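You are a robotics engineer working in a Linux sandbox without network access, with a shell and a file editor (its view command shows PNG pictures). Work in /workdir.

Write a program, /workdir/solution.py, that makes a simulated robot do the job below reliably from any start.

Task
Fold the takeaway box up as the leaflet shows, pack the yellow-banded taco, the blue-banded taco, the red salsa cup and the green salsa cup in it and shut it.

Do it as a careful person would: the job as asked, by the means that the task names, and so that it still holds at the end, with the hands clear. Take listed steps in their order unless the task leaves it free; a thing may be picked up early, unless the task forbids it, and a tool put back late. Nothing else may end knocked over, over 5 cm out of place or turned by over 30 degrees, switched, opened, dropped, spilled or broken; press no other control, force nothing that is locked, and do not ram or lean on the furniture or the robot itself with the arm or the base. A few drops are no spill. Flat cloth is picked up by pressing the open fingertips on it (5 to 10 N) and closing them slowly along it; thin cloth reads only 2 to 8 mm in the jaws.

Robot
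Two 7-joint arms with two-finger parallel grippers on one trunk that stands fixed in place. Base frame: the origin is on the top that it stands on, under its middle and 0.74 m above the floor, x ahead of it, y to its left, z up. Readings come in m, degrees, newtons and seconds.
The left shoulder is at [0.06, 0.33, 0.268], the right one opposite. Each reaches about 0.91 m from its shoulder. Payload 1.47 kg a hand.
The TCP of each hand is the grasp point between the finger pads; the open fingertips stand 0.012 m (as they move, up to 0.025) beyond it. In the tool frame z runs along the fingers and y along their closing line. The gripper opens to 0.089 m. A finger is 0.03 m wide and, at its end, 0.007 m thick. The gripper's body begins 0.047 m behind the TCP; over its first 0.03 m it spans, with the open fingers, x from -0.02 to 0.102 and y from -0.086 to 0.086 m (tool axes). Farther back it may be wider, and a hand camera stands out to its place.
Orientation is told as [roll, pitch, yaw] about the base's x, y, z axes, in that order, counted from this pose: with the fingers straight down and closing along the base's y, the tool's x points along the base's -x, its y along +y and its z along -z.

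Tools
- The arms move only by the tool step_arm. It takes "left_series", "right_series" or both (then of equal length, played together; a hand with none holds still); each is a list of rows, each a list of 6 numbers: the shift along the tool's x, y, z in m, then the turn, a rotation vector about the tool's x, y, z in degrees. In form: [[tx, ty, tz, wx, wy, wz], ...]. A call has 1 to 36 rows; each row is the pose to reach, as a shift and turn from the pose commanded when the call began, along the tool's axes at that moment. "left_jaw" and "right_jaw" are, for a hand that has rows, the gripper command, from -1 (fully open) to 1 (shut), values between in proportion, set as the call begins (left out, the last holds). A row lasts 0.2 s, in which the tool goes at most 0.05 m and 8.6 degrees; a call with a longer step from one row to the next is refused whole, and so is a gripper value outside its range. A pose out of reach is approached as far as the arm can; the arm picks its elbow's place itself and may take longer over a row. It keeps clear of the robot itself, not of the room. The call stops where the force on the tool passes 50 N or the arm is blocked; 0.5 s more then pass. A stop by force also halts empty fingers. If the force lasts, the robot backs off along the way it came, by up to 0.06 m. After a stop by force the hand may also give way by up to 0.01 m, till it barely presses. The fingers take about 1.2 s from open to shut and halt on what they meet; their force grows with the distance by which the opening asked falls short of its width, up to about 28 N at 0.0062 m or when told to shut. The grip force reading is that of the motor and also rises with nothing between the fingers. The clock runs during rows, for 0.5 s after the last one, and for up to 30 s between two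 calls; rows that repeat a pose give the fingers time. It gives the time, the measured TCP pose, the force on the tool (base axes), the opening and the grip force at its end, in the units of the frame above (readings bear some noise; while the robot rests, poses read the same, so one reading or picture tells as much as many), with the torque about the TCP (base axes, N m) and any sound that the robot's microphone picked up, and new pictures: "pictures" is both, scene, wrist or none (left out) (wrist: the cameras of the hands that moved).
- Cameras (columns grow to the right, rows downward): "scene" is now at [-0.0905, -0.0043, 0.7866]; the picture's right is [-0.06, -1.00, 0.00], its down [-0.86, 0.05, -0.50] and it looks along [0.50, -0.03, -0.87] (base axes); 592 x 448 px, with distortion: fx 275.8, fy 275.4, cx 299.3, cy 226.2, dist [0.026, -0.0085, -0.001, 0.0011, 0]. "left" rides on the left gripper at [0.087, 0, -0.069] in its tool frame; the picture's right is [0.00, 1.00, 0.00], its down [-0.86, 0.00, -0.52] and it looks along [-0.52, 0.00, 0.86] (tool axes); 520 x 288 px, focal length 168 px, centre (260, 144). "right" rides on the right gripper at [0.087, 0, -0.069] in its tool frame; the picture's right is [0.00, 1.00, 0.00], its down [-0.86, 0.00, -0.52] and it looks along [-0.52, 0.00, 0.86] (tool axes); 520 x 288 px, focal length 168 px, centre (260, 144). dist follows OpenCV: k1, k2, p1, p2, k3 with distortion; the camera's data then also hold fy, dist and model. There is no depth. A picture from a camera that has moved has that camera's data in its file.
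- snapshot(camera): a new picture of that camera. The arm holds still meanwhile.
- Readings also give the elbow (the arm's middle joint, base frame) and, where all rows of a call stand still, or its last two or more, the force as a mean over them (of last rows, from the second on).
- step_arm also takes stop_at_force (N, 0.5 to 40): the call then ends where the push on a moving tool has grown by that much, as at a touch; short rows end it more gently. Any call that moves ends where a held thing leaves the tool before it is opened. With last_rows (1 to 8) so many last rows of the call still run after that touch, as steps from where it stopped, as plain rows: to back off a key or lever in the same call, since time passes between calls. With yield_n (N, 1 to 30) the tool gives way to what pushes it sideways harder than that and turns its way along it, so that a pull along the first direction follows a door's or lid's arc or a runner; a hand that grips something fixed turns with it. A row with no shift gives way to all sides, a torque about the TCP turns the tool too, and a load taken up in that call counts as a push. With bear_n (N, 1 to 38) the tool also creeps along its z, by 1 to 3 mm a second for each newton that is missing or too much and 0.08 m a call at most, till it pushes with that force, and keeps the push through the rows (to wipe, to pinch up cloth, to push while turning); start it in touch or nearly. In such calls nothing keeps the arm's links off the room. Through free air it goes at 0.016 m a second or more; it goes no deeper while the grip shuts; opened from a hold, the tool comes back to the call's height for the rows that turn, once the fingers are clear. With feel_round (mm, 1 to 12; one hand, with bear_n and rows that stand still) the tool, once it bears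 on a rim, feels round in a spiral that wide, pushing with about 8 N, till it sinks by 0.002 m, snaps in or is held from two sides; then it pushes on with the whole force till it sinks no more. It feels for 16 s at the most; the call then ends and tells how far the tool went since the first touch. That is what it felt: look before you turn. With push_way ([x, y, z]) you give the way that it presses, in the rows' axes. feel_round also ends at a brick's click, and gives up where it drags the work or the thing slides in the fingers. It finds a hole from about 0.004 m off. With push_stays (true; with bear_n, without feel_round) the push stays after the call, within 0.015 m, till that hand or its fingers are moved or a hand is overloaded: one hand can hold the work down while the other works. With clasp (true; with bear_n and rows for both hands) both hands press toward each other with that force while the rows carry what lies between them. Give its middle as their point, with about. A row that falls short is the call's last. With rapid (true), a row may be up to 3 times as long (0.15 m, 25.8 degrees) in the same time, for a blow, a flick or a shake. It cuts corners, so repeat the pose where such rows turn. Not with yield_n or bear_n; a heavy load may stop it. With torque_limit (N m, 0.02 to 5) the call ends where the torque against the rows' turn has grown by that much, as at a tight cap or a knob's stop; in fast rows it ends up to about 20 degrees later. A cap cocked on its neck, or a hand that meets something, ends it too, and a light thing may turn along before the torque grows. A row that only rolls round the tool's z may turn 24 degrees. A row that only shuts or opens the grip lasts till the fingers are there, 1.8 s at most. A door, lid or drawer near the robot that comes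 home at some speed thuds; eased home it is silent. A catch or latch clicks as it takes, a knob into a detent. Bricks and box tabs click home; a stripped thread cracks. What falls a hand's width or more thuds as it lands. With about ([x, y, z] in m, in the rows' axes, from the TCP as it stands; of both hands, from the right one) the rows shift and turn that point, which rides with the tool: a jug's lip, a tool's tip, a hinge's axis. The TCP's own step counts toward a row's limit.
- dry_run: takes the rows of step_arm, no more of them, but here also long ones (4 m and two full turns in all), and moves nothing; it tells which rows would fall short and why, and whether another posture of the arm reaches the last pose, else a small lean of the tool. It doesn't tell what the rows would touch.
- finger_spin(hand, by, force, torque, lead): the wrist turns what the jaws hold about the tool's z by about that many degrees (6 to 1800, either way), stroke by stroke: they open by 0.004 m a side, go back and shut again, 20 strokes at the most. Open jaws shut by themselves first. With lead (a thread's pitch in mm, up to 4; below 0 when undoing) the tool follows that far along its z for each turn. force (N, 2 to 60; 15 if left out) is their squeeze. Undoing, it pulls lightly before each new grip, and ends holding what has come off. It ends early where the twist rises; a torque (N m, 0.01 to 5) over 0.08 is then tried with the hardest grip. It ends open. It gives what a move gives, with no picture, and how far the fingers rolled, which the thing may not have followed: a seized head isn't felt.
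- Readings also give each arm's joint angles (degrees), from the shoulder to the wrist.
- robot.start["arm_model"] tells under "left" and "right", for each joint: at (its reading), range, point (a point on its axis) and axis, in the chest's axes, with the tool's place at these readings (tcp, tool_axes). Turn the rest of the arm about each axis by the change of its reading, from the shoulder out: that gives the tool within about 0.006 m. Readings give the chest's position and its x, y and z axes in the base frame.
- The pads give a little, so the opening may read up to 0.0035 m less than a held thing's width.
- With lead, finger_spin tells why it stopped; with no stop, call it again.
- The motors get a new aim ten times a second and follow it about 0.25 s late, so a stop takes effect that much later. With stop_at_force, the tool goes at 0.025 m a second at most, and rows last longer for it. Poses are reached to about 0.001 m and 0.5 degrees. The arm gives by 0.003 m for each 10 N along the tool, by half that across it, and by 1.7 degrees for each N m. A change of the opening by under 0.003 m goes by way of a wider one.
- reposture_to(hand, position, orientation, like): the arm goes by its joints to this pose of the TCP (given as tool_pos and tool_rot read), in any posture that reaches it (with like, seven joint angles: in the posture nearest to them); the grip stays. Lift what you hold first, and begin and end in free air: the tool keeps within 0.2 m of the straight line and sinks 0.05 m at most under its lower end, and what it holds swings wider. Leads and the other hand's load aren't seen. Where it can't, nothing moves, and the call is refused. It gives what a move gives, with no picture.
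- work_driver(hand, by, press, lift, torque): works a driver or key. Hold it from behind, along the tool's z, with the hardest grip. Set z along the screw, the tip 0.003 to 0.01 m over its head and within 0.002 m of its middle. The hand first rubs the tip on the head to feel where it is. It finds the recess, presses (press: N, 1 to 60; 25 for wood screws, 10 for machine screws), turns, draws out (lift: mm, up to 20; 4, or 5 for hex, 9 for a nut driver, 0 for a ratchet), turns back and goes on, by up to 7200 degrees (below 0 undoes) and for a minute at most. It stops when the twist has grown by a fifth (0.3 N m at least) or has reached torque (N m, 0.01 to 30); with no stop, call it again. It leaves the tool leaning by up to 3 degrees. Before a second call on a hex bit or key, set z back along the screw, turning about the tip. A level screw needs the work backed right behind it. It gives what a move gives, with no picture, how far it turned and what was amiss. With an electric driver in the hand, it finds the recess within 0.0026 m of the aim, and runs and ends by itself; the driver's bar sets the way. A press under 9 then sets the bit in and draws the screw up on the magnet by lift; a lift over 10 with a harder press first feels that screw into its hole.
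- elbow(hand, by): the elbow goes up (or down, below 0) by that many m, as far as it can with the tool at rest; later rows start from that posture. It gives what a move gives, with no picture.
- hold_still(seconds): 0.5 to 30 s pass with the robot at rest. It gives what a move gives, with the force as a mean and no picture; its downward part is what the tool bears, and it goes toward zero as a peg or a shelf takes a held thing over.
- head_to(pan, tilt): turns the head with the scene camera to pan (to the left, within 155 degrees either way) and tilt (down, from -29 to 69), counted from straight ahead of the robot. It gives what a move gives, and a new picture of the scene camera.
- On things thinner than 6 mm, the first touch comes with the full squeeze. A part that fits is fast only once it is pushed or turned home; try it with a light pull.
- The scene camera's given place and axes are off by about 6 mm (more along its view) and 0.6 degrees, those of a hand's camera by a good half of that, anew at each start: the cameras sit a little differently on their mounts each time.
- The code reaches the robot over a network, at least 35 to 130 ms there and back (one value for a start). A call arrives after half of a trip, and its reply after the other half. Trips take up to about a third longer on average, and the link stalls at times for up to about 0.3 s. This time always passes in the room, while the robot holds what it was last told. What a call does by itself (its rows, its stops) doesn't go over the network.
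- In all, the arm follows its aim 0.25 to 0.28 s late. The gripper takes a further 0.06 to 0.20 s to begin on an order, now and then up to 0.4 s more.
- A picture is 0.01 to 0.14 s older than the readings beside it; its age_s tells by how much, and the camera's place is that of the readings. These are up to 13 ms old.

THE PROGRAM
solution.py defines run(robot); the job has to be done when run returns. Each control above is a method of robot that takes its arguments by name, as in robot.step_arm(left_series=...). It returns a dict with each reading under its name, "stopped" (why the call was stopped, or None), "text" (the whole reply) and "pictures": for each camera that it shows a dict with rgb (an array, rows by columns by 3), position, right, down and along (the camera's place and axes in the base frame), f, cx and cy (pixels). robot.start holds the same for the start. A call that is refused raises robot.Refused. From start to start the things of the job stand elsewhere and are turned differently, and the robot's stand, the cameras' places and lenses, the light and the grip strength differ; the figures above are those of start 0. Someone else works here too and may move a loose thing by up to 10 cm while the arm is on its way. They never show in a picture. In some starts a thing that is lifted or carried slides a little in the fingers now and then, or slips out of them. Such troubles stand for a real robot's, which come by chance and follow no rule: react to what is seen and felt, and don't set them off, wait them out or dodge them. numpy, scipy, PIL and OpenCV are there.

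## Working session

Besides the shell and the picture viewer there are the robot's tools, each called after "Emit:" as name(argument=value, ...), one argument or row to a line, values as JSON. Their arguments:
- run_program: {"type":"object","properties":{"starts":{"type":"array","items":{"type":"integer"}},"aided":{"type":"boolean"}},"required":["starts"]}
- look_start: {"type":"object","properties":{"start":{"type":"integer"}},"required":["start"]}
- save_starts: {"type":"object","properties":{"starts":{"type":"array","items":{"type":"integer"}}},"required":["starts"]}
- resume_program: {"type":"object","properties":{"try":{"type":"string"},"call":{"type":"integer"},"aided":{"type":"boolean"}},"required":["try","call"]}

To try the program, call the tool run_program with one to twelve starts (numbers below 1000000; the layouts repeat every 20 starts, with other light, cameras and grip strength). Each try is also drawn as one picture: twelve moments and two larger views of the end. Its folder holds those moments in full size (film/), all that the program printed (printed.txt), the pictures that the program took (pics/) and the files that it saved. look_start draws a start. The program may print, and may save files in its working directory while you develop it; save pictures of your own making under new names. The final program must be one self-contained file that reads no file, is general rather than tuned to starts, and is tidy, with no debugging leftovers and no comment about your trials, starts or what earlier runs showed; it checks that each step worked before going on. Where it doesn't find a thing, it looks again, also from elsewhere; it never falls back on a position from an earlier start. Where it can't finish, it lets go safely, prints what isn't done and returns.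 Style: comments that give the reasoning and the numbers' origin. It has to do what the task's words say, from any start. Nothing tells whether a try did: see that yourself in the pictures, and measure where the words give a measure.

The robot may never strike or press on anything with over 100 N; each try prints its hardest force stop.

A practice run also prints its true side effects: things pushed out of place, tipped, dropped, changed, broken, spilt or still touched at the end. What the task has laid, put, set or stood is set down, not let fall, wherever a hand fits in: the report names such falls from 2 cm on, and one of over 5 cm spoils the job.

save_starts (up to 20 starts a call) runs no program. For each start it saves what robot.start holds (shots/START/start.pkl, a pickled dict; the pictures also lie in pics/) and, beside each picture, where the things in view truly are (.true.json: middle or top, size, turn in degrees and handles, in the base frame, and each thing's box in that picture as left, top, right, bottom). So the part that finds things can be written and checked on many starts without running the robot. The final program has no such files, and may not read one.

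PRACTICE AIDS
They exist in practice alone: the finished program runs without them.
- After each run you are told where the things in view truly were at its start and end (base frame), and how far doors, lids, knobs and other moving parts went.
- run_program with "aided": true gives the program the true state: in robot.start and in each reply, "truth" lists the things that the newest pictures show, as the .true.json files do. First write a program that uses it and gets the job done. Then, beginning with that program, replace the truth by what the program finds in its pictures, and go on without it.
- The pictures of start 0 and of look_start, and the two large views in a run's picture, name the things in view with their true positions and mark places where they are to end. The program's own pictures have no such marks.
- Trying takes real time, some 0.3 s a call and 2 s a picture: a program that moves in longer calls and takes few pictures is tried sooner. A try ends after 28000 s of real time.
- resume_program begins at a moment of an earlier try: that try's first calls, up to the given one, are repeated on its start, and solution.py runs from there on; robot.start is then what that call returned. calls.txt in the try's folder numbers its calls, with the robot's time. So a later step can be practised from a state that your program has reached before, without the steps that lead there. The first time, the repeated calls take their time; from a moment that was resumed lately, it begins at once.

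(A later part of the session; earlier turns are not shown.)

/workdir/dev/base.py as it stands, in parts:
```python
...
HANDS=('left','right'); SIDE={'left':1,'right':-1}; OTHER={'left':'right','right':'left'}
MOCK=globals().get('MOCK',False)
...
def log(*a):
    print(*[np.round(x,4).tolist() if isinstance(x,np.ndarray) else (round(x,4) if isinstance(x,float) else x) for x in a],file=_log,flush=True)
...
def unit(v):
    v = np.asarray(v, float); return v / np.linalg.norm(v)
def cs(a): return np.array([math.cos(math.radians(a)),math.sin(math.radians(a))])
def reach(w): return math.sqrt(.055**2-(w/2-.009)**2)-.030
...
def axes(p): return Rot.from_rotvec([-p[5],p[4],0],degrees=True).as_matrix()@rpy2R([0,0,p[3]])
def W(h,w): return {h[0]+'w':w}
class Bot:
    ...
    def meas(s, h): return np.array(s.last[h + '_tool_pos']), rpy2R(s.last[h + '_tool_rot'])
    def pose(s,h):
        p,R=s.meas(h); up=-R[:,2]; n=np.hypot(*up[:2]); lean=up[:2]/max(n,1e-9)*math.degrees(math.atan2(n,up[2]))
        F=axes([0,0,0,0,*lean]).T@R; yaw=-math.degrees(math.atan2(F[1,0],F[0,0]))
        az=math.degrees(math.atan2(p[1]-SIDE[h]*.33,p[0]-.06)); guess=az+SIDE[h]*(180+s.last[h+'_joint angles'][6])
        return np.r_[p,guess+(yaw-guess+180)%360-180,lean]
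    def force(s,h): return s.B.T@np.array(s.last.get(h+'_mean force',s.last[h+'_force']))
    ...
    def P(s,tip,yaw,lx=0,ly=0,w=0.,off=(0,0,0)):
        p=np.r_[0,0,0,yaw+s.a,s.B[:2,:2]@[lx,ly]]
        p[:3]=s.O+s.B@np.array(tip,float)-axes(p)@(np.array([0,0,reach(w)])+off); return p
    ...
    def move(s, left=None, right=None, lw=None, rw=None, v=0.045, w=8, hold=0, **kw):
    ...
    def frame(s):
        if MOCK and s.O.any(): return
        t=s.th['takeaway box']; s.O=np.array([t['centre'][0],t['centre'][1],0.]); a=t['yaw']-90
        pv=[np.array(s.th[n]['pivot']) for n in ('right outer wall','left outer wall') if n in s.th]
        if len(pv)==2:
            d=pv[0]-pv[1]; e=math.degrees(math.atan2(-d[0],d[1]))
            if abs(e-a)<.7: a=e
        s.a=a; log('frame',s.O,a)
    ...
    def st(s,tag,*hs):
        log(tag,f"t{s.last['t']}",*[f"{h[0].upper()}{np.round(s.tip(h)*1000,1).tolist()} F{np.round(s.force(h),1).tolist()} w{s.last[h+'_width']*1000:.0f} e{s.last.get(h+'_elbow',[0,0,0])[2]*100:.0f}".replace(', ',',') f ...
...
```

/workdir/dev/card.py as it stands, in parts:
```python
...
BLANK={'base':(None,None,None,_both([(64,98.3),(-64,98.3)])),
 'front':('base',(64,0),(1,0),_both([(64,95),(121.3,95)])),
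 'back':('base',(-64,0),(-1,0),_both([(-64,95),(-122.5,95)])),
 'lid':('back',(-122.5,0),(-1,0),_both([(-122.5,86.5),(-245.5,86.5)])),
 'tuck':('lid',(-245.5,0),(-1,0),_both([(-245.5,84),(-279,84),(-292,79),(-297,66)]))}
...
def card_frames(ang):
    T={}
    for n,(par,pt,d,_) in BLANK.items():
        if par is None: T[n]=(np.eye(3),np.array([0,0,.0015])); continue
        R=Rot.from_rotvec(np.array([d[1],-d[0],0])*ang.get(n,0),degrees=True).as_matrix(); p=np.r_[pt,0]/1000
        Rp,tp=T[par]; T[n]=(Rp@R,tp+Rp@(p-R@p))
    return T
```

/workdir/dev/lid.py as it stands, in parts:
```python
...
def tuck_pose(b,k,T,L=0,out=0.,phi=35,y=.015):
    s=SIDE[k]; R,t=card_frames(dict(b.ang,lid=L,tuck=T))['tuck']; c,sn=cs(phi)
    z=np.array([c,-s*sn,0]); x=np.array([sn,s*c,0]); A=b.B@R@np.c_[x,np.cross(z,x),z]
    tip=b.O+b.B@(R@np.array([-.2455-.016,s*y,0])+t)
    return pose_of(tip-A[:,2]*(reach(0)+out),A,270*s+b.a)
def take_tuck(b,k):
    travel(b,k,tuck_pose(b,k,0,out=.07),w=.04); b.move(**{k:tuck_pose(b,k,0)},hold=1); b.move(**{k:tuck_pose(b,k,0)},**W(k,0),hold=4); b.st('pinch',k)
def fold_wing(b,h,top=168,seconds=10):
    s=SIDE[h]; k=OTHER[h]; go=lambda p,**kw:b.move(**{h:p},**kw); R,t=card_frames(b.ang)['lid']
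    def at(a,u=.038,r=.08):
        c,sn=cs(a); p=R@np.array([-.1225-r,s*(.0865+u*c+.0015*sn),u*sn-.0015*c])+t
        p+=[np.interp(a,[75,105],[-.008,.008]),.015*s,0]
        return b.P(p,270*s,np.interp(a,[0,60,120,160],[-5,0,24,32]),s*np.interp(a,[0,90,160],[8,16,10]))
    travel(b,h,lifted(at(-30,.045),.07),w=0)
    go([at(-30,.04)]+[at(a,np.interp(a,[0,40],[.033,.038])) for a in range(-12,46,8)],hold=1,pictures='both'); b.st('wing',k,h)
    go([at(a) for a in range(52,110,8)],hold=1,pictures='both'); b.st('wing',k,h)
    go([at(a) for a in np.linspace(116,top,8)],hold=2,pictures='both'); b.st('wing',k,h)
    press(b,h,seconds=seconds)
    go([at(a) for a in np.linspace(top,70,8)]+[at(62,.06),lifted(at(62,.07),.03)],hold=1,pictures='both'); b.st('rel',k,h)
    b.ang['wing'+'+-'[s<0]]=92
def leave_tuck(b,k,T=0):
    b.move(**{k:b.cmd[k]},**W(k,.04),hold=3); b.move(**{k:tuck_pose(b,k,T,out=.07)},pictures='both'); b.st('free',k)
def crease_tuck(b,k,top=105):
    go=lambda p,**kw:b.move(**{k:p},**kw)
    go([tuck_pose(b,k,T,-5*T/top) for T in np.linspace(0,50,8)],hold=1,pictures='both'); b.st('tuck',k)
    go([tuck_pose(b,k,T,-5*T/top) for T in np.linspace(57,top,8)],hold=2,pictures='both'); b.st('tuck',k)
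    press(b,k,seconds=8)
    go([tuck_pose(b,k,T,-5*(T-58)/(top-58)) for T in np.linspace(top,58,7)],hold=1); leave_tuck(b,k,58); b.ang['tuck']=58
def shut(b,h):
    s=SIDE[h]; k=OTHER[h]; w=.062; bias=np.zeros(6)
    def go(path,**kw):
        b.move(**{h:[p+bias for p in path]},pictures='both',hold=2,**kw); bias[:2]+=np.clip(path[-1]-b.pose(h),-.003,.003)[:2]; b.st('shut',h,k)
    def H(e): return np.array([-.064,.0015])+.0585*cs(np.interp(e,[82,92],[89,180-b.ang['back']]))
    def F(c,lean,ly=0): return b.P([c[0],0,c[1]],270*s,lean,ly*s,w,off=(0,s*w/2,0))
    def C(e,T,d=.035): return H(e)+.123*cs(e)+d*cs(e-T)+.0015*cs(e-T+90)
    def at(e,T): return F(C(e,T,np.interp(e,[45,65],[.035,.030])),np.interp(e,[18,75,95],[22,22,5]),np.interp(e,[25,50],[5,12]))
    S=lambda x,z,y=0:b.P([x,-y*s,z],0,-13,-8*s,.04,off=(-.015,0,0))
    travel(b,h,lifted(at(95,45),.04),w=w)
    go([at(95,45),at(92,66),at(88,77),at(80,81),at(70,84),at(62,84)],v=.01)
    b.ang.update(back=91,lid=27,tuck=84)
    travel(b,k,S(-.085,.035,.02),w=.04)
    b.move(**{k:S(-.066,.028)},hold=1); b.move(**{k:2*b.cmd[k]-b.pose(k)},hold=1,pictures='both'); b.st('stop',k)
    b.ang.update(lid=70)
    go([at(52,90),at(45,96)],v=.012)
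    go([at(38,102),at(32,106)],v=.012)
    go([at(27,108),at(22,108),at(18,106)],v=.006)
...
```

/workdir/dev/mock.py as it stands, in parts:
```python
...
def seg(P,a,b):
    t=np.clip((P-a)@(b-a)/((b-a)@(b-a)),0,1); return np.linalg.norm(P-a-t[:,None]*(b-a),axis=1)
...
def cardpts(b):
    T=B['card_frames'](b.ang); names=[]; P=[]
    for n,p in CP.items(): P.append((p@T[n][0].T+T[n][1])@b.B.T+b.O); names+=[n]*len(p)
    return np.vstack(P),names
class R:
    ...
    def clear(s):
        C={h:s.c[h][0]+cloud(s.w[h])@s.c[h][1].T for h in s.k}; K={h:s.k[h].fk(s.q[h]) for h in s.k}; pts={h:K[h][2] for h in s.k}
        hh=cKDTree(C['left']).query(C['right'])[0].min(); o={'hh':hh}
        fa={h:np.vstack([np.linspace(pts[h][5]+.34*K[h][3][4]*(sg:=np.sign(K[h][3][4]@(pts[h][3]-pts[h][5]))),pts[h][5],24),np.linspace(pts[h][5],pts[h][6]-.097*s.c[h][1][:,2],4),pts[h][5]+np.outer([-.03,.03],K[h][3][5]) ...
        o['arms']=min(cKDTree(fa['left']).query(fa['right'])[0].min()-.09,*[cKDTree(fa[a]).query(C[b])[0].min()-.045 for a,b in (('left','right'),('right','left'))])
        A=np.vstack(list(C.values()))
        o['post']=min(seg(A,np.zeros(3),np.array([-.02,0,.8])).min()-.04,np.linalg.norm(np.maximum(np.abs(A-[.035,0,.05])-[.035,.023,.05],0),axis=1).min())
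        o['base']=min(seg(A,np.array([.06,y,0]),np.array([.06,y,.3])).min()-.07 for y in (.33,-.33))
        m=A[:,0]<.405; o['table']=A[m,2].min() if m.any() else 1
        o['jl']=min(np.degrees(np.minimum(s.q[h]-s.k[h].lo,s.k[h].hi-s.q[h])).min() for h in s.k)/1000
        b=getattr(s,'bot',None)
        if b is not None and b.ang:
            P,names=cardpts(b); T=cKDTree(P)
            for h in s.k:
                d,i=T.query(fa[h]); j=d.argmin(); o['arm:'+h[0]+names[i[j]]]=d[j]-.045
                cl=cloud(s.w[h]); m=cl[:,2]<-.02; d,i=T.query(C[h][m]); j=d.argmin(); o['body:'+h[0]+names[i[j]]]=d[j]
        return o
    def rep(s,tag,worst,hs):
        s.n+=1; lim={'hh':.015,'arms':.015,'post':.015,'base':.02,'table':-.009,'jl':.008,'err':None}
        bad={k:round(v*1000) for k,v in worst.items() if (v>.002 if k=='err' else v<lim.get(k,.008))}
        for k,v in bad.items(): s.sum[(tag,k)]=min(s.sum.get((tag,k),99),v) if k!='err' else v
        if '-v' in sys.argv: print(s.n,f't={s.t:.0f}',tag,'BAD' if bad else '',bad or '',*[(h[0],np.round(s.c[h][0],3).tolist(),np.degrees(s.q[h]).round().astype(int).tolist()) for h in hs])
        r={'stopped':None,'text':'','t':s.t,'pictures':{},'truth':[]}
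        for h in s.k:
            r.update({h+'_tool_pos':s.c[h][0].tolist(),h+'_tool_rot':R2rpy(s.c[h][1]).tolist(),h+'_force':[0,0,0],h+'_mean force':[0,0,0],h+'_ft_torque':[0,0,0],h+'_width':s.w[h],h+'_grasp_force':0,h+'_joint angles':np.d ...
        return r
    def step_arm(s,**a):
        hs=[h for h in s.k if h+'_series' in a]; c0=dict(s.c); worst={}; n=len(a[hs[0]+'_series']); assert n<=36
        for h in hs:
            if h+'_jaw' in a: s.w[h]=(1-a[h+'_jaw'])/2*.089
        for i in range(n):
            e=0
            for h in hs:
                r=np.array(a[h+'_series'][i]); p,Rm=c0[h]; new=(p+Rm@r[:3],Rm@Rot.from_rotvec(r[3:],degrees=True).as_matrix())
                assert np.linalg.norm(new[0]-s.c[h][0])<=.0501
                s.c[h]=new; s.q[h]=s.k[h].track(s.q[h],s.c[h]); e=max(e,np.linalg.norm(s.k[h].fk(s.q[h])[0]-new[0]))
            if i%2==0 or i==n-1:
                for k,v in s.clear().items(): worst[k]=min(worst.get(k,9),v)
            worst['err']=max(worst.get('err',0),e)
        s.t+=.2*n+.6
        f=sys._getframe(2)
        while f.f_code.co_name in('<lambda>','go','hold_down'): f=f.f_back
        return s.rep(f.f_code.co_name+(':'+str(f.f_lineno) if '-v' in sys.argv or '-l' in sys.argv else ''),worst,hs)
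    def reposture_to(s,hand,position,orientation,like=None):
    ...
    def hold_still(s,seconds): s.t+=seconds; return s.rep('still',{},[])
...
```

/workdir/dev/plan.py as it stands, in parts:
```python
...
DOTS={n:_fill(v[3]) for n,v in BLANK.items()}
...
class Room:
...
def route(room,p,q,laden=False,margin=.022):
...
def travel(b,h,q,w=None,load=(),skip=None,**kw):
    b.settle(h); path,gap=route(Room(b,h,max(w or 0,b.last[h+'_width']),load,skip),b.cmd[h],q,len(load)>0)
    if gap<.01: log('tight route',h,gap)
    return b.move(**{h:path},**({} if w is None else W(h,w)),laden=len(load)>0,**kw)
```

```bash
cd /workdir; cat > dev/steps.py <<'E'
class GiveUp(Exception): pass
def need(ok,why):
    if not ok and not MOCK: raise GiveUp(why)
def N(h): return '+' if h=='left' else '-'
def shoulder(h): return np.array([.06,.33*SIDE[h]])
def lifted(p,dz): return p+[0,0,dz,0,0,0]
def watch_pose(b,h):
    s=SIDE[h]; p=np.array([0,0,0,225*s,15.5,15.5*s]); p[:3]=[max(b.O[0],.29)+.06,b.O[1]+.15*s,.18]-axes(p)[:,2]*reach(.089); return p
def to_watch(b,*order):
    for h in order or HANDS:
        if np.abs((b.cmd[h]-watch_pose(b,h))*[1,1,1,.002,.002,.002]).max()>.02: travel(b,h,watch_pose(b,h))
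def review(b,*order,**expect):
    b.ang.update(expect); to_watch(b,*order); b.move(**{h:b.cmd[h] for h in HANDS},lw=.089,rw=.089,hold=4); look(b)
def bear(b,k,want):
    for i in range(5):
        e=b.force(k)-want
        if np.abs(e).max()<2.5 or MOCK: break
        d=e*.00042
        if b.force(k)[2]<5: d[:2]=0
        p=b.cmd[k].copy(); p[:3]+=b.B@np.clip(d,-.006,.006); b.move(**{k:p},hold=2)
    b.st(f'bear{i}',k)
def press(b,h,seconds=12):
    b.move(**{h:b.cmd[h]},pictures=PICS); b.st('press',h); b.last=b.r.hold_still(seconds=seconds)
def hold(b,k,p,N=20):
    d=unit([.06-p[0],.33*SIDE[k]-p[1]])*.00015*N
    b.move(**{k:lifted(p,.005)},hold=1); b.move(**{k:p+[*d,-N*.00033,0,0,0]},v=.005,hold=1); b.st('hold',k)
    need(b.meas(k)[0][2]<p[2]+.005,'holder did not get down')
    bear(b,k,(0,0,N))
def unhold(b,k,then):
    p=b.pose(k); b.move(**{k:[p,lifted(p,.004)]},v=.006); b.move(**{k:[lifted(p,.05)]+then})
LEAD=np.array([-.015,0,0])
def pick_worker(b):
    def room(h):
        s=SIDE[h]; w=b.P([.08,.03*s,0],0)[:2]; k=b.P([-.03,.03*s,0],0)[:2]
        def d(p,a,c): t=np.clip((p-a)@(c-a)/((c-a)@(c-a)),0,1); return np.linalg.norm(p-a-t*(c-a))
        return min(d(k,np.array([.06,.33*s]),w),d(w,np.array([.06,-.33*s]),k))
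    return max(HANDS,key=room)
def front_wall(b):
    h=pick_worker(b); s=SIDE[h]; k=OTHER[h]; Y=.03*s; go=lambda p,**kw:b.move(**{h:p},**kw)
    Q=lambda x,z,lx=0:b.P([x,Y,z],180*s,lx,off=LEAD)
    H=lambda z:b.P([-.035,Y,z],0,-14,0,.089,off=(.015,0,0))
    travel(b,h,Q(.16,.06),w=0); travel(b,k,H(.05),w=.089)
    b.move(**{k:H(.007)},hold=1); b.move(**{k:H(.003-30*.0003)},v=.005,hold=1); b.st('hold',k)
    def edge(a,pre,below):
        c,s=cs(a); return (.064+.0573*c+.0015*s-pre,.0015+.0573*s-.0015*c-below)
    go([Q(.13,.03),Q(.128,.006)],hold=1); go(Q(.128,.0005),v=.003,hold=1); b.st('down',h)
    go(Q(.1213-.009,.0005),v=.004,hold=1); b.st('push',k,h)
    go([Q(*edge(a,.009,-.0005)) for a in range(4,25,4)],hold=1,pictures=PICS); b.st('stroke1',k,h)
    go([Q(.13,.024),Q(.13,.006)],v=.01,hold=1,pictures=PICS); b.st('rel',h)
    go(Q(.128,.0005),v=.003,hold=1)
    go(Q(.1213-.006,.0005),v=.004,hold=1); b.st('push',k,h)
    go([Q(*edge(a,.006,.003)) for a in range(8,41,4)],hold=1,pictures=PICS); b.st('stroke2',k,h)
    go([Q(*edge(a,np.interp(a,[40,80],[.006,.003]),np.interp(a,[40,80],[.003,.010])),np.interp(a,[40,100],[0,21])) for a in range(48,89,8)],hold=1)
    def face(a,r=.047):
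        c,s=cs(a); return (.064+r*c+.0015*s,.0015+r*s-.0015*c,np.interp(a,[40,100],[0,21]))
    go([Q(*face(a)) for a in range(96,161,8)],hold=2)
    press(b,h)
    go([Q(*face(a)) for a in range(150,69,-20)]+[Q(.12,.09)])
    unhold(b,k,[]); b.ang.update({'front':90,'fear+':-30,'fear-':-30}); review(b,h,k)
def work_place(b):
    x=max(b.edge-.028,.335 if b.ang.get('back',0)<60 else 0)
    def cost(y):
        dots=cKDTree(np.vstack(list(DOTS.values()))[:,:2]+[x,y])
        gaps=[dots.query(f[:2]+d*cs(f[2]))[0]-.022 for n,f in b.food.items() for d in ((-.032,0,.032) if 'taco' in n else (0,))]
        return abs(y)*.2+max([0]+[.03-g for g in gaps])
    return x,min(np.linspace(-.08,.08,17),key=cost)
def carry(b,x,y):
    h='left' if b.O[1]+y>0 else 'right'; s=SIDE[h]; go=lambda p,**kw:b.move(**{h:p},**kw)
    c,sn=cs(b.ang['front']); lean=min(90-b.ang['front'],6)
    G=lambda z:b.P([.0645+z*math.tan(math.radians(lean)),.03*s,z],270*s,lean)
    travel(b,h,G(.09),w=.04); go(G(.03),hold=1); go(G(.03),**W(h,0),hold=4); b.st('pinch',h)
    O0=b.O.copy(); a0=b.a; path=[]
    for f in np.linspace(0,1,9)[1:]:
        b.O=O0+(np.array([x,y,0])-O0)*f; b.a=a0*(1-f); path.append(G(.03))
    go(path,v=.015,hold=1); b.st('moved',h)
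    go(G(.03),**W(h,.04),hold=3); go(G(.10)); review(b,h,OTHER[h])
def crease_back(b):
    h='left' if b.O[1]>-.005 else 'right'; s=SIDE[h]; k=OTHER[h]; go=lambda p,**kw:b.move(**{h:p},**kw)
    def G(a,z=.025):
        c,sn=cs(a); lean=.42*a; cl,sl=cs(lean)
        return b.P([-.064+.1285*c-z*sl,.045*s,.128*sn+z*cl],270*s,-lean,0)
    H=lambda z:b.P([-.1,-.05*s,z+.004],-270*s,0,-16*s)
    travel(b,h,G(0,.09),w=.04); go(G(0),hold=1); go(G(0),**W(h,0),hold=4); b.st('pinch',h)
    travel(b,k,H(.04),w=0); hold(b,k,H(.003),16)
    go([G(a) for a in range(6,61,6)],hold=12,pictures=PICS); b.st('lift',k,h)
    go([G(a) for a in range(50,19,-10)],hold=1)
    unhold(b,k,[b.P([-.06,-.2*s,.16],-265*s)])
    go([G(a) for a in (12,6,0)],hold=1)
    go(G(0),**W(h,.04),hold=3); go(G(0,.1)); b.ang['back']=21; review(b,h,k)
def side_pose(b,s,u,z,lean,x=.06,lx=15,w=0.): return b.P([x,(.0983-u)*s,z],180*s,lx,lean*s,w,off=(0,-s*w/2,0))
def wait_pose(b,h): return side_pose(b,SIDE[h],-.15,.08,35)
def crease_top(b,h):
    s=SIDE[h]; k=OTHER[h]; go=lambda p,**kw:b.move(**{h:p},**kw); x=min(b.edge-b.O[0]-.031,-.003)
    H=lambda z,y=.112:b.P([x,y*s,z],-180*s,0,-30*s,off=(0,s*.0045,0))
    travel(b,h,wait_pose(b,h),w=0); travel(b,k,H(.04),w=0); hold(b,k,H(.003),18)
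    def arc(f):
        c,sn=cs(f); return side_pose(b,s,-.0615-.044*c-.005*sn,.0015+.044*sn-.005*c,50,.058)
    go([side_pose(b,s,-.15,-.02,50,.058),side_pose(b,s,-.105,-.02,50,.058)],v=.025,hold=1); b.st('under',k,h)
    go([arc(f) for f in range(-10,116,8)],hold=12,pictures=PICS); b.st('creased',k,h)
    go([arc(f) for f in range(100,39,-15)]+[side_pose(b,s,-.14,.03,50),wait_pose(b,h)])
    unhold(b,k,[]); b.ang['top'+N(h)]=50; review(b,k,h)
def back_wall(b):
    h='right' if b.O[1]>-.005 else 'left'; s=SIDE[h]; k=OTHER[h]; go=lambda p,**kw:b.move(**{h:p},**kw)
    def Q(x,z,y=.116,lx=0): return b.P([x,y*s,z],265*s,lx,-s*np.interp(x,[-.2,-.15],[4,0]),off=(0,s*.0045,0))
    H=lambda r:b.P([-.02,-s*(.1563+r*cs(62)[0]),.0015+r*cs(62)[1]],-180*s,0,-28*s)
    travel(b,k,H(.09),w=.04); travel(b,h,Q(-.255,.07),w=0)
    b.move(**{k:H(.028)},hold=1); b.move(**{k:H(.028)},**W(k,0),hold=4); b.move(**{k:lifted(H(.028),-.002)},hold=1); b.st('pinch',k)
    def face(a,r):
        c,sn=cs(a); return np.array((-.064-r*c-.0015*sn,.0015+r*sn-.0015*c))
    go([Q(-.25,.03)]+[Q(*(face(a,.17)-[.0095,.025])) for a in range(18,91,6)],hold=1,pictures=PICS); b.st('edge',h)
    go([Q(*face(a,r),lx=l) for a,r,l in ((90,.14,0),(98,.14,-4),(106,.14,-8),(114,.135,-12),(122,.125,-15),(128,.11,-15))],hold=1)
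    go([Q(*face(a,r),y,l) for a,r,y,l in ((128,.10,.06,-15),(130,.085,.04,-15),(132,.07,.04,-15),(134,.057,.04,-12),(138,.047,.04,-8),(146,.047,.04,-4),(154,.047,.04,0),(158,.047,.04,0))],hold=2)
    press(b,h)
    go([Q(*face(a,r),.04,l) for a,r,l in ((140,.05,-5),(130,.07,-12),(120,.11,-15),(105,.16,-15))]+[Q(-.11,.2,.06,-10),Q(-.11,.2,.2),Q(0,.15,.24)])
    b.move(**{k:b.cmd[k]},**W(k,.04),hold=3); b.move(**{k:H(.10)}); b.ang.update({'back':88,'bear+':-14,'bear-':-14}); review(b,k,h)
def base_pose(b,k,z): return b.P([-.011,.047*SIDE[k],z+.0036],270*SIDE[k],13,14*SIDE[k])
def take_base(b,k):
    travel(b,k,base_pose(b,k,.10)+[.02,0,0,0,0,0],w=0); b.move(**{k:base_pose(b,k,.03)}); hold(b,k,base_pose(b,k,.003))
def leave_base(b,k): unhold(b,k,[base_pose(b,k,.11)+[.02,0,0,0,0,0]])
def fold_ear(b,h,f):
    s=SIDE[h]; go=lambda p,**kw:b.move(**{h:p},**kw); name=('fear' if f>0 else 'bear')+N(h); top=158 if f>0 else 155
    def at(a,d=.037,z=.031):
        ca,sa=cs(a); p=[f*(.064-d*sa+.006*ca),s*(.095+d*ca+.006*sa),z]
        if f>0: return b.P(p,270*s,0,8*s,off=LEAD)
        return b.P(p,np.interp(a,[70,130],[270,215])*s,np.interp(a,[-40,25,70,130],[12,12,28,24]),np.interp(a,[35,80,120],[30,10,0])*s,off=LEAD)
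    a0=min(b.ang[name],0)-32
    if f>0: travel(b,h,at(a0,.07,.08),w=0); go(at(a0,.07))
    else: travel(b,h,at(a0+15,.095,.06),w=0); go(at(a0+5,.08))
    go([at(a0+10,.045)]+[at(a) for a in np.linspace(a0+25,top,15)],hold=2,pictures=PICS); b.st('ear',h)
    go([at(a) for a in np.linspace(top,75,5)]+[at(65,.045,.035),at(65,.06,.09)]); b.ang[name]=78; b.ang['front' if f>0 else 'back']=82
def ears(b,h):
    k=OTHER[h]; take_base(b,k)
    for f,n in ((-1,'bear'),(1,'fear')):
        if b.ang[n+N(h)]<65: fold_ear(b,h,f)
    leave_base(b,k); review(b,h,k)
def fold_side(b,h):
    s=SIDE[h]; k=OTHER[h]; go=lambda p,**kw:b.move(**{h:p},**kw); b.clicks=0
    Q=lambda u,z,lean,w=0.:side_pose(b,s,u,z,lean,.008,9,w)
    def arc(a):
        c,sn=cs(a); return side_pose(b,s,-.048*c-.005*sn,.0015+.048*sn-.005*c,np.interp(a,[20,80],[55,46]),.058)
    travel(b,h,wait_pose(b,h),w=0); take_base(b,k)
    go([side_pose(b,s,-.14,-.018,55,.058),side_pose(b,s,-.052,-.018,55,.058)],v=.025,hold=1)
    go([arc(a) for a in range(-6,91,8)],hold=8,pictures=PICS); b.st('up',k,h)
    w=.046
    go([arc(a) for a in (70,50)]+[Q(-.07,.035,46)],hold=1)
    go([Q(-.085,.038,46,w)],**W(h,w),hold=2)
    go([Q(-.002,.038,46,w)],v=.015,hold=1)
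    go([Q(-.002,.036,30,w),Q(-.002,.033,15,w),Q(-.002,.031,0,w)],w=4,hold=1,pictures=PICS); b.st('down',k,h)
    for w,z in ((.033,.024),(.02,.02)): go([Q(-.002,z,0,w)],**W(h,w),hold=3)
    go([Q(-.0015,.02,0,.01)],**W(h,0),hold=6,pictures=PICS); b.st('pinch',k,h)
    go([Q(-.0015,.02,0,.01)],**W(h,.03),hold=3); go([Q(-.0015,.085,0,.01)])
    T=lambda z:b.P([-.008,.0935*s,z],180*s,9,0)
    go(T(.072),**W(h,0),hold=3); go(T(.056),v=.003,hold=2,pictures=PICS); b.st('press',k,h)
    go([T(.10)]); log('clicks',b.clicks); b.locked[h]=b.clicks>=2 or MOCK
    leave_base(b,k); n=N(h); b.ang.update({'outer'+n:90,'top'+n:85,'inner'+n:95,'fear'+n:90,'bear'+n:90,'front':85,'back':85}); review(b,h,k)
E
cat > dev/food.py <<'E'
FOOD={'yellow-banded taco':(-.004,-.040),'blue-banded taco':(-.004,.013),'red salsa cup':(-.029,.042),'green salsa cup':(.021,.042)}
def azimuth(h,p):
    d=p[:2]-shoulder(h); return math.degrees(math.atan2(d[1],d[0]))
def grasp_pose(h,xy,z,cam,beta,gamma,w):
    az=azimuth(h,np.array(xy)); mid=az+180*SIDE[h]; yaw=mid+(cam+180-mid+180)%360-180
    p=np.r_[0,0,0,yaw,beta*cs(cam)+gamma*cs(cam+90)]; p[:3]=np.r_[xy,z]-axes(p)[:,2]*reach(w); return p
def in_reach(b,h,path):
    p0=b.cmd[h]; Ra=axes(p0)
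    rows=[list(Ra.T@(p-p0)[:3])+list(Rot.from_matrix(Ra.T@axes(p)).as_rotvec(degrees=True)) for p in path]
    if MOCK: return True
    r=b.r.dry_run(**{h+'_series':rows}); ok='fall short' not in r['text']
    if not ok: log('  dry',r['text'][:130])
    return ok
def grasps(b,h,name,z,w):
    f=b.food[name]; taco='taco' in name; out=[]
    for cam in (f[2],f[2]+180) if taco else range(0,360,15):
        for beta in (12,20,28):
            for gamma in ((0,-8,8,-15,15) if taco else (0,)):
                out.append((cam,beta,gamma,grasp_pose(h,f[:2],z,cam,beta,gamma,w)))
    room=Room(b,h,w+.024,skip=name); P=np.array([o[3] for o in out]); room.floor=-.1
    gap=np.minimum(room.gaps(P),room.gaps(P+[0,0,.09,0,0,0]))
    cost=[beta+2*abs(gamma)+2000*max(0,.03-g)+.05*abs(p[3]-180*SIDE[h]) for (cam,beta,gamma,p),g in zip(out,gap)]
    return [(cost[i],*out[i]) for i in np.argsort(cost)]
def fetch(b,name):
    h='left' if b.food[name][1]>0 else 'right'; x,y=FOOD[name]
    s=SIDE[h]; go=lambda p,**kw:b.move(**{h:p},**kw); taco='taco' in name
    w=.039 if taco else .045; z=.009 if taco else .016
    travel(b,OTHER[h],rest_pose(b,OTHER[h]))
    for tries in range(4):
        for cost,cam,beta,gamma,p in grasps(b,h,name,z,w)[:8]:
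            zz=z+.02*math.sin(math.radians(abs(gamma))); p=lifted(p,zz-z)
            path,gap=route(Room(b,h,w+.024),b.cmd[h],lifted(p,.09))
            if in_reach(b,h,path+[p]): break
        log('grasp',name,cost,cam,beta,gamma,gap); was=b.food[name].copy()
        go(path,**W(h,w+.024),hold=1); look_food(b,h,name)
        if np.linalg.norm(b.food[name][:2]-was[:2])<.012 and (not taco or abs((b.food[name][2]-was[2]+90)%180-90)<12): break
    if taco: cam+=(b.food[name][2]-cam+90)%180-90
    p=grasp_pose(h,b.food[name][:2],zz,cam,beta,gamma,w)
    go([lifted(p,.05),p],v=.03,hold=1); ask=w-.0005
    for i in range(10):
        go(p,**W(h,ask),hold=3); F=b.last[h+'_grasp_force']; log('ask',ask,b.last[h+'_width'],F)
        if F>(4.5 if taco else 9) or MOCK: break
        ask-=.001 if taco else .0015
    go(lifted(p,.035),v=.02,hold=3,laden=True,pictures=PICS); b.st('lift',h)
    dz=zz+.003; c=axes(p).T@(np.r_[b.food[name][:2],.014]-p[:3])
    load=[np.r_[c+d*axes(p).T@np.r_[cs(cam),0],.02] for d in ((-.035,0,.035) if taco else (0,))]
    D=lambda up:b.P([x,y,dz+up],180*s,beta,gamma,w)
    travel(b,h,D(.08),load=load,skip=name,v=.03,hold=1,pictures=PICS); b.st('over',h); log(b.last[h+'_grasp_force'])
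    go(D(.001),v=.015,hold=1,laden=True); b.st('down',h)
    go(D(.001),**W(h,w+.007),hold=3)
    go([D(.11)],v=.03); b.food[name]=np.r_[b.P([x,y,0],0)[:2],b.a]; review(b,h,OTHER[h]); show_food(b)
def show_food(b): log([(n[:3],np.round(b.B.T@(b.th[n]['centre']-b.O)*1000).tolist(),b.th[n]['yaw'],b.th[n]['tilt']) for n in b.food])
def push_tacos(b,h):
    s=SIDE[h]; go=lambda p,**kw:b.move(**{h:p},**kw)
    Q=lambda y,z:b.P([-.004,y,z],180*s,12,0)
    travel(b,OTHER[h],rest_pose(b,OTHER[h]))
    travel(b,h,Q(.053,.10),w=0); go(Q(.053,.012),v=.03); go(Q(.0135,.012),v=.008,hold=1); b.st('push',h)
    go([Q(.02,.012),Q(.02,.11)],v=.03); review(b,h,OTHER[h]); show_food(b)
def rest_pose(b,h): return watch_pose(b,h)+[0,.08*SIDE[h],0,0,0,0]
E
python3 - <<'E'
s=open('/workdir/dev/lid.py').read()
s=s[:s.index("def take_tuck")]+'''def take_tuck(b,k):
    travel(b,k,tuck_pose(b,k,0,out=.07),w=.04); b.move(**{k:tuck_pose(b,k,0)},hold=1); b.move(**{k:tuck_pose(b,k,0)},**W(k,0),hold=4); b.st('pinch',k)
def leave_tuck(b,k,T=0):
    b.move(**{k:b.cmd[k]},**W(k,.04),hold=3); b.move(**{k:tuck_pose(b,k,T,out=.07)})
def fold_wing(b,h,top=168,seconds=10):
    s=SIDE[h]; k=OTHER[h]; go=lambda p,**kw:b.move(**{h:p},**kw); R,t=card_frames(dict(b.ang,lid=0))['lid']
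    def at(a,u=.038,r=.08):
        c,sn=cs(a); p=R@np.array([-.1225-r,s*(.0865+u*c+.0015*sn),u*sn-.0015*c])+t
        p+=[np.interp(a,[75,105],[-.008,.008]),.015*s,0]
        return b.P(p,270*s,np.interp(a,[0,60,120,160],[-3,0,24,32]),s*np.interp(a,[0,90,160],[8,16,10]))
    take_tuck(b,k); travel(b,h,lifted(at(-30,.045),.07),w=0)
    go([at(-30,.04)]+[at(a,np.interp(a,[0,40],[.033,.038])) for a in np.linspace(-12,top,23)],hold=2)
    press(b,h,seconds=seconds)
    go([at(a) for a in np.linspace(top,70,8)]+[at(62,.06),lifted(at(62,.07),.03)]); b.ang['wing'+N(h)]=95
    leave_tuck(b,k); review(b,h,k)
def crease_tuck(b,k='left',top=102):
    go=lambda p,**kw:b.move(**{k:p},**kw)
    travel(b,OTHER[k],rest_pose(b,OTHER[k])); take_tuck(b,k)
    go([lifted(tuck_pose(b,k,T),-.003) for T in np.linspace(0,top,15)],hold=2)
    press(b,k,seconds=6)
    go([tuck_pose(b,k,T) for T in np.linspace(top,55,7)],hold=1); leave_tuck(b,k,55); b.ang['tuck']=55; review(b,k,OTHER[k])
def shut(b,h='left'):
    s=SIDE[h]; k=OTHER[h]; w=.062; bias=np.zeros(6); T0=b.ang['tuck']-5; e0=180-b.ang['back']-b.ang['lid']
    def go(path,**kw):
        b.move(**{h:[p+bias for p in path]},pictures=PICS,hold=2,**kw); bias[:2]+=np.clip(path[-1]-b.pose(h),-.003,.003)[:2]; b.st('shut',h,k)
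    def H(e): return np.array([-.064,.0015])+.0585*cs(np.interp(e,[82,92],[89,180-b.ang['back']]))
    def F(c,lean,ly=0): return b.P([c[0],.012*s,c[1]],270*s,lean,ly*s,w,off=(0,s*w/2,0))
    def C(e,T,d=.035): return H(e)+.123*cs(e)+d*cs(e-T)+.0015*cs(e-T+90)
    def at(e,T): return F(C(e,T,np.interp(e,[55,80],[.035,.030])),np.interp(e,[18,27,32,38,45,55,70,95],[20,11,6,2,0,0,-6,-10]),np.interp(e,[25,50],[3,8]))
    S=lambda x,z,y=.012:b.P([x,-y*s,z],0,-13,-8*s,.05,off=(-.015,0,0))
    travel(b,k,rest_pose(b,k)); travel(b,h,lifted(at(e0,T0),.04),w=w)
    go([at(e0,T0)]+[at(e,T) for e,T in ((92,66),(88,74),(80,77),(70,79),(62,80),(55,81)) if e<e0],v=.01)
    b.ang.update(back=91,lid=34,tuck=81)
    travel(b,k,S(-.08,.035,.02),w=.05)
    b.move(**{k:S(-.066,.028)},hold=1); b.move(**{k:b.cmd[k]+(b.cmd[k]-b.pose(k))*[1,1,0,0,0,0]},hold=1); b.st('stop',k)
    b.ang.update(lid=70)
    go([at(50,86),at(45,91)],v=.012)
    go([at(38,100),at(32,105)],v=.012)
    go([at(27,107),at(22,107),at(18,106)],v=.006)
    c=C(18,106)
    go([F(c+[.002,.002],10),F(c+[.006,.002],3)],w=2.5)
    go([F(c+[.014,.001],0),F([c[0]+.02,.061],0)],v=.003)
    go([F([c[0]+.02,.056],0)],v=.002)
    press(b,h,seconds=15)
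    b.move(**{h:[F(c+[.02,.02],0),F(c+[.03,.08],10,10)]},v=.01); b.move(**{k:[S(-.08,.035),S(-.08,.09,.03)]})
    b.ang.update(lid=90,tuck=90); review(b,h,k)
'''
open('/workdir/dev/lid.py','w').write(s)
E
cat > dev/eyes_truth.py <<'E'
PICS='both'
NAMES={'front wall':'front','back wall':'back','lid':'lid','tuck flap':'tuck'}
for _s,_n in (('right ','+'),('left ','-')): NAMES.update({_s+k:v+_n for k,v in {'front ear':'fear','back ear':'bear','outer wall':'outer','wall top':'top','inner wall':'inner','lid wing':'wing'}.items()})
EDGES={(277,38):.402,(256,61):.391,(255,-86):.403,(226,87):.403,(273,63):.402,(250,51):.398,(182,-67):.356,(276,55):.396,(259,98):.394,(252,30):.411,(244,46):.411,(169,-104):.355,(235,66):.377,(248,20):.404,(243,103):.394,(200,-49):.374,(250,114):.402,(251,46):.406,(251,105):.400,(209,-59):.407}
LOOKS=[]
def record(b,kind):
    LOOKS.append(dict(kind=kind,t=b.last['t'],O=b.O.copy(),a=b.a,ang=dict(b.ang),food=dict(b.food),truth=b.last.get('truth'),cmd=dict(b.cmd),meas={h:(b.meas(h),b.last[h+'_width']) for h in HANDS},pics={c:{k:v for k,v in p.items() if k!='rgb'} for c,p in b.last['pictures'].items()}))
    if not MOCK: pickle.dump(LOOKS,open('looks.pkl','wb'))
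def look(b,kind='box'):
    b.move(**{h:b.cmd[h] for h in HANDS},pictures='both'); record(b,kind); b.st('look')
    if MOCK and b.O.any(): return
    b.frame()
    for t in b.last.get('truth') or []:
        if 'now' in t: b.ang[NAMES[t['name'].replace('takeaway box ','')]]=t['now']
    for n,t in b.th.items():
        if n in FOOD: b.food[n]=np.r_[t['centre'][:2],t['yaw']]
def look_food(b,h,name):
    b.move(**{h:b.cmd[h]},pictures='both'); record(b,name)
def survey(b):
    b.ang={n:0 for n in BLANK}; b.O=np.array([.25,0,0]); b.move(**{h:b.cmd[h] for h in HANDS})
    order=sorted(HANDS,key=lambda h:SIDE[h]*b.cmd[h][1])
    for h in order: travel(b,h,np.array([.40,.28*SIDE[h],.26,180*SIDE[h],0,0]))
    if not MOCK: b.last=b.r.head_to(pan=0,tilt=62)
    b.O=np.zeros(3); look(b,'survey')
    b.edge=EDGES[min(EDGES,key=lambda k:np.linalg.norm(np.array(k)/1000-b.O[:2]))]-.005
    b.move(**{h:np.array([.31,b.O[1]/2+.15*SIDE[h],.17,270*SIDE[h],0,15*SIDE[h]]) for h in HANDS}); look(b,'survey')
    review(b)
E
cat > dev/main.py <<'E'
def until(b,what,done,step,tries=3):
    for i in range(tries):
        if done(): return
        log('====',what,i); step()
    need(done(),what)
def at_edge(b):
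    x,y=work_place(b)
    until(b,'carry',lambda:abs(b.O[0]-x)<.007 and abs(b.O[1]-y)<.02 and abs(b.a)<4,lambda:carry(b,x,y))
def fold_box(b):
    A=b.ang
    until(b,'front wall',lambda:A['front']>72,lambda:front_wall(b))
    until(b,'back crease',lambda:A['back']>14,lambda:(at_edge(b),crease_back(b)))
    for h in ('right','left'): until(b,'wall top',lambda:A['top'+N(h)]>35,lambda:(at_edge(b),crease_top(b,h)))
    until(b,'back wall',lambda:A['back']>76,lambda:back_wall(b))
    for h in ('left','right'): until(b,'ears',lambda:min(A['fear'+N(h)],A['bear'+N(h)])>65,lambda:(at_edge(b),ears(b,h)))
    for h in ('right','left'): until(b,'side',lambda:b.locked[h],lambda:(at_edge(b),fold_side(b,h)),1)
def pack(b):
    x=min(b.O[0],max(b.edge-.06,.315)); y=b.O[1]
    until(b,'carry',lambda:abs(b.O[0]-x)<.01 and abs(b.a)<4,lambda:carry(b,x,y))
    for name in FOOD:
        until(b,name,lambda:np.abs((b.B.T@(np.r_[b.food[name][:2],0]-b.O))[:2]/[.06,.085]).max()<1,lambda:fetch(b,name))
        if name=='blue-banded taco': push_tacos(b,'right')
def close(b):
    A=b.ang
    for h in HANDS: until(b,'wing',lambda:A['wing'+N(h)]>87,lambda:fold_wing(b,h))
    until(b,'tuck',lambda:A['tuck']>40,lambda:crease_tuck(b))
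    until(b,'shut',lambda:A['lid']+A['back']>175,lambda:shut(b),1)
def run(robot):
    b=Bot(robot); b.locked={h:False for h in HANDS}
    try: survey(b); fold_box(b); pack(b); close(b); log('DONE')
    except GiveUp as e: log('GIVE UP',e); print('gave up',e)
E
cat > dev/mk.sh <<'E'
cd /workdir; cat dev/base.py dev/card.py dev/plan.py dev/steps.py dev/food.py dev/lid.py dev/eyes_truth.py dev/main.py > solution.py
[ -n "$1" ] && python3 dev/mock.py $1 solution.py -v 2>&1 | grep -E "BAD|Error|line " | grep -v "{'jl': -\?[0-9]*}" | cut -c1-${2:-200}
true
E
python3 - <<'E'
s=open('/workdir/dev/mock.py').read()
s=s.replace("""            P,names=cardpts(b); T=cKDTree(P)
""","""            P,names=cardpts(b); T=cKDTree(P)
            for n,f in b.food.items():
                if np.linalg.norm(f[:2]-b.O[:2])<.09: continue
                d=.032*np.r_[B['cs'](f[2]),0]*('taco' in n)+1e-6; c=np.r_[f[:2],.014]
                o['food:'+n[:3]]=seg(A,c-d,c+d).min()-.022; o['cardfood:'+n[:3]]=seg(P,c-d,c+d).min()-.022
""")
s=s.replace("""while f.f_code.co_name in('<lambda>','go','hold_down'): f=f.f_back""","""pre=''
        while f.f_code.co_name in('<lambda>','go','hold_down','travel','to_watch','review','hold','unhold','bear','press','look','move'): pre=pre or ('T' if f.f_code.co_name=='travel' else ''); f=f.f_back""").replace("s.rep(f.f_code.co_name+","s.rep(pre+f.f_code.co_name+")
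s=s.replace("lim.get(k,.008))}","lim.get(k,.008))}\n        if not tag.startswith('T'): bad={k:v for k,v in bad.items() if not k.startswith('body:') and not ('food' in k and tag.startswith('fetch'))}")
open('/workdir/dev/mock.py','w').write(s)
E
sh dev/mk.sh; time python3 dev/mock.py 9 solution.py; grep -E "tight|GIVE" /tmp/mock/log.txt
```

```text
9 calls 326 time 692 back_wall/jl=4 Tfold_ear/jl=7 Tfold_ear/body:lfear+=7 fold_ear/jl=8 fold_side/jl=1 take_base/jl=8 leave_base/jl=8 carry/jl=3 Tfetch/food:yel=3 Tfetch/post=5 Ttake_tuck/jl=3 take_tuck/jl=-2 Tfold_wing/jl=-2 Tfold_wing/body:rtuck=2 fold_wing/jl=-2 leave_tuck/jl=-2 Tfold_wing/body:ltuck=2 Tshut/jl=3 shut/jl=3
tight route right 0.0097
tight route left 0.0024
tight route right 0.0024
real	1m51.490s
user	1m43.044s
sys	0m7.859s
```

```bash
cd /workdir && ls && ls dev && wc -l dev/*.py solution.py && cat dev/mk.sh dev/lg.sh
```

```text
dev
pics
runs
shots
solution.py
start0
base.py
card.py
e1.py
eyes_truth.py
food.py
lg.sh
lid.py
main.py
mk.sh
mock.py
mont.py
old
plan.py
rect.py
steps.py
steps_old.py
  128 dev/base.py
   22 dev/card.py
   12 dev/e1.py
   27 dev/eyes_truth.py
   59 dev/food.py
   55 dev/lid.py
   31 dev/main.py
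  103 dev/mock.py
   11 dev/mont.py
   64 dev/plan.py
   15 dev/rect.py
  155 dev/steps.py
  120 dev/steps_old.py
  541 solution.py
 1343 total
cd /workdir; cat dev/base.py dev/card.py dev/plan.py dev/steps.py dev/food.py dev/lid.py dev/eyes_truth.py dev/main.py > solution.py
[ -n "$1" ] && python3 dev/mock.py $1 solution.py -v 2>&1 | grep -E "BAD|Error|line " | grep -v "{'jl': -\?[0-9]*}" | cut -c1-${2:-200}
true
cat $(ls -d /workdir/runs/* | tail -1)/log.txt | sed -E 's/ (BE|FE|IW|OW|WT)[+-]=-?[0-9]*//g' | cut -c1-220
```

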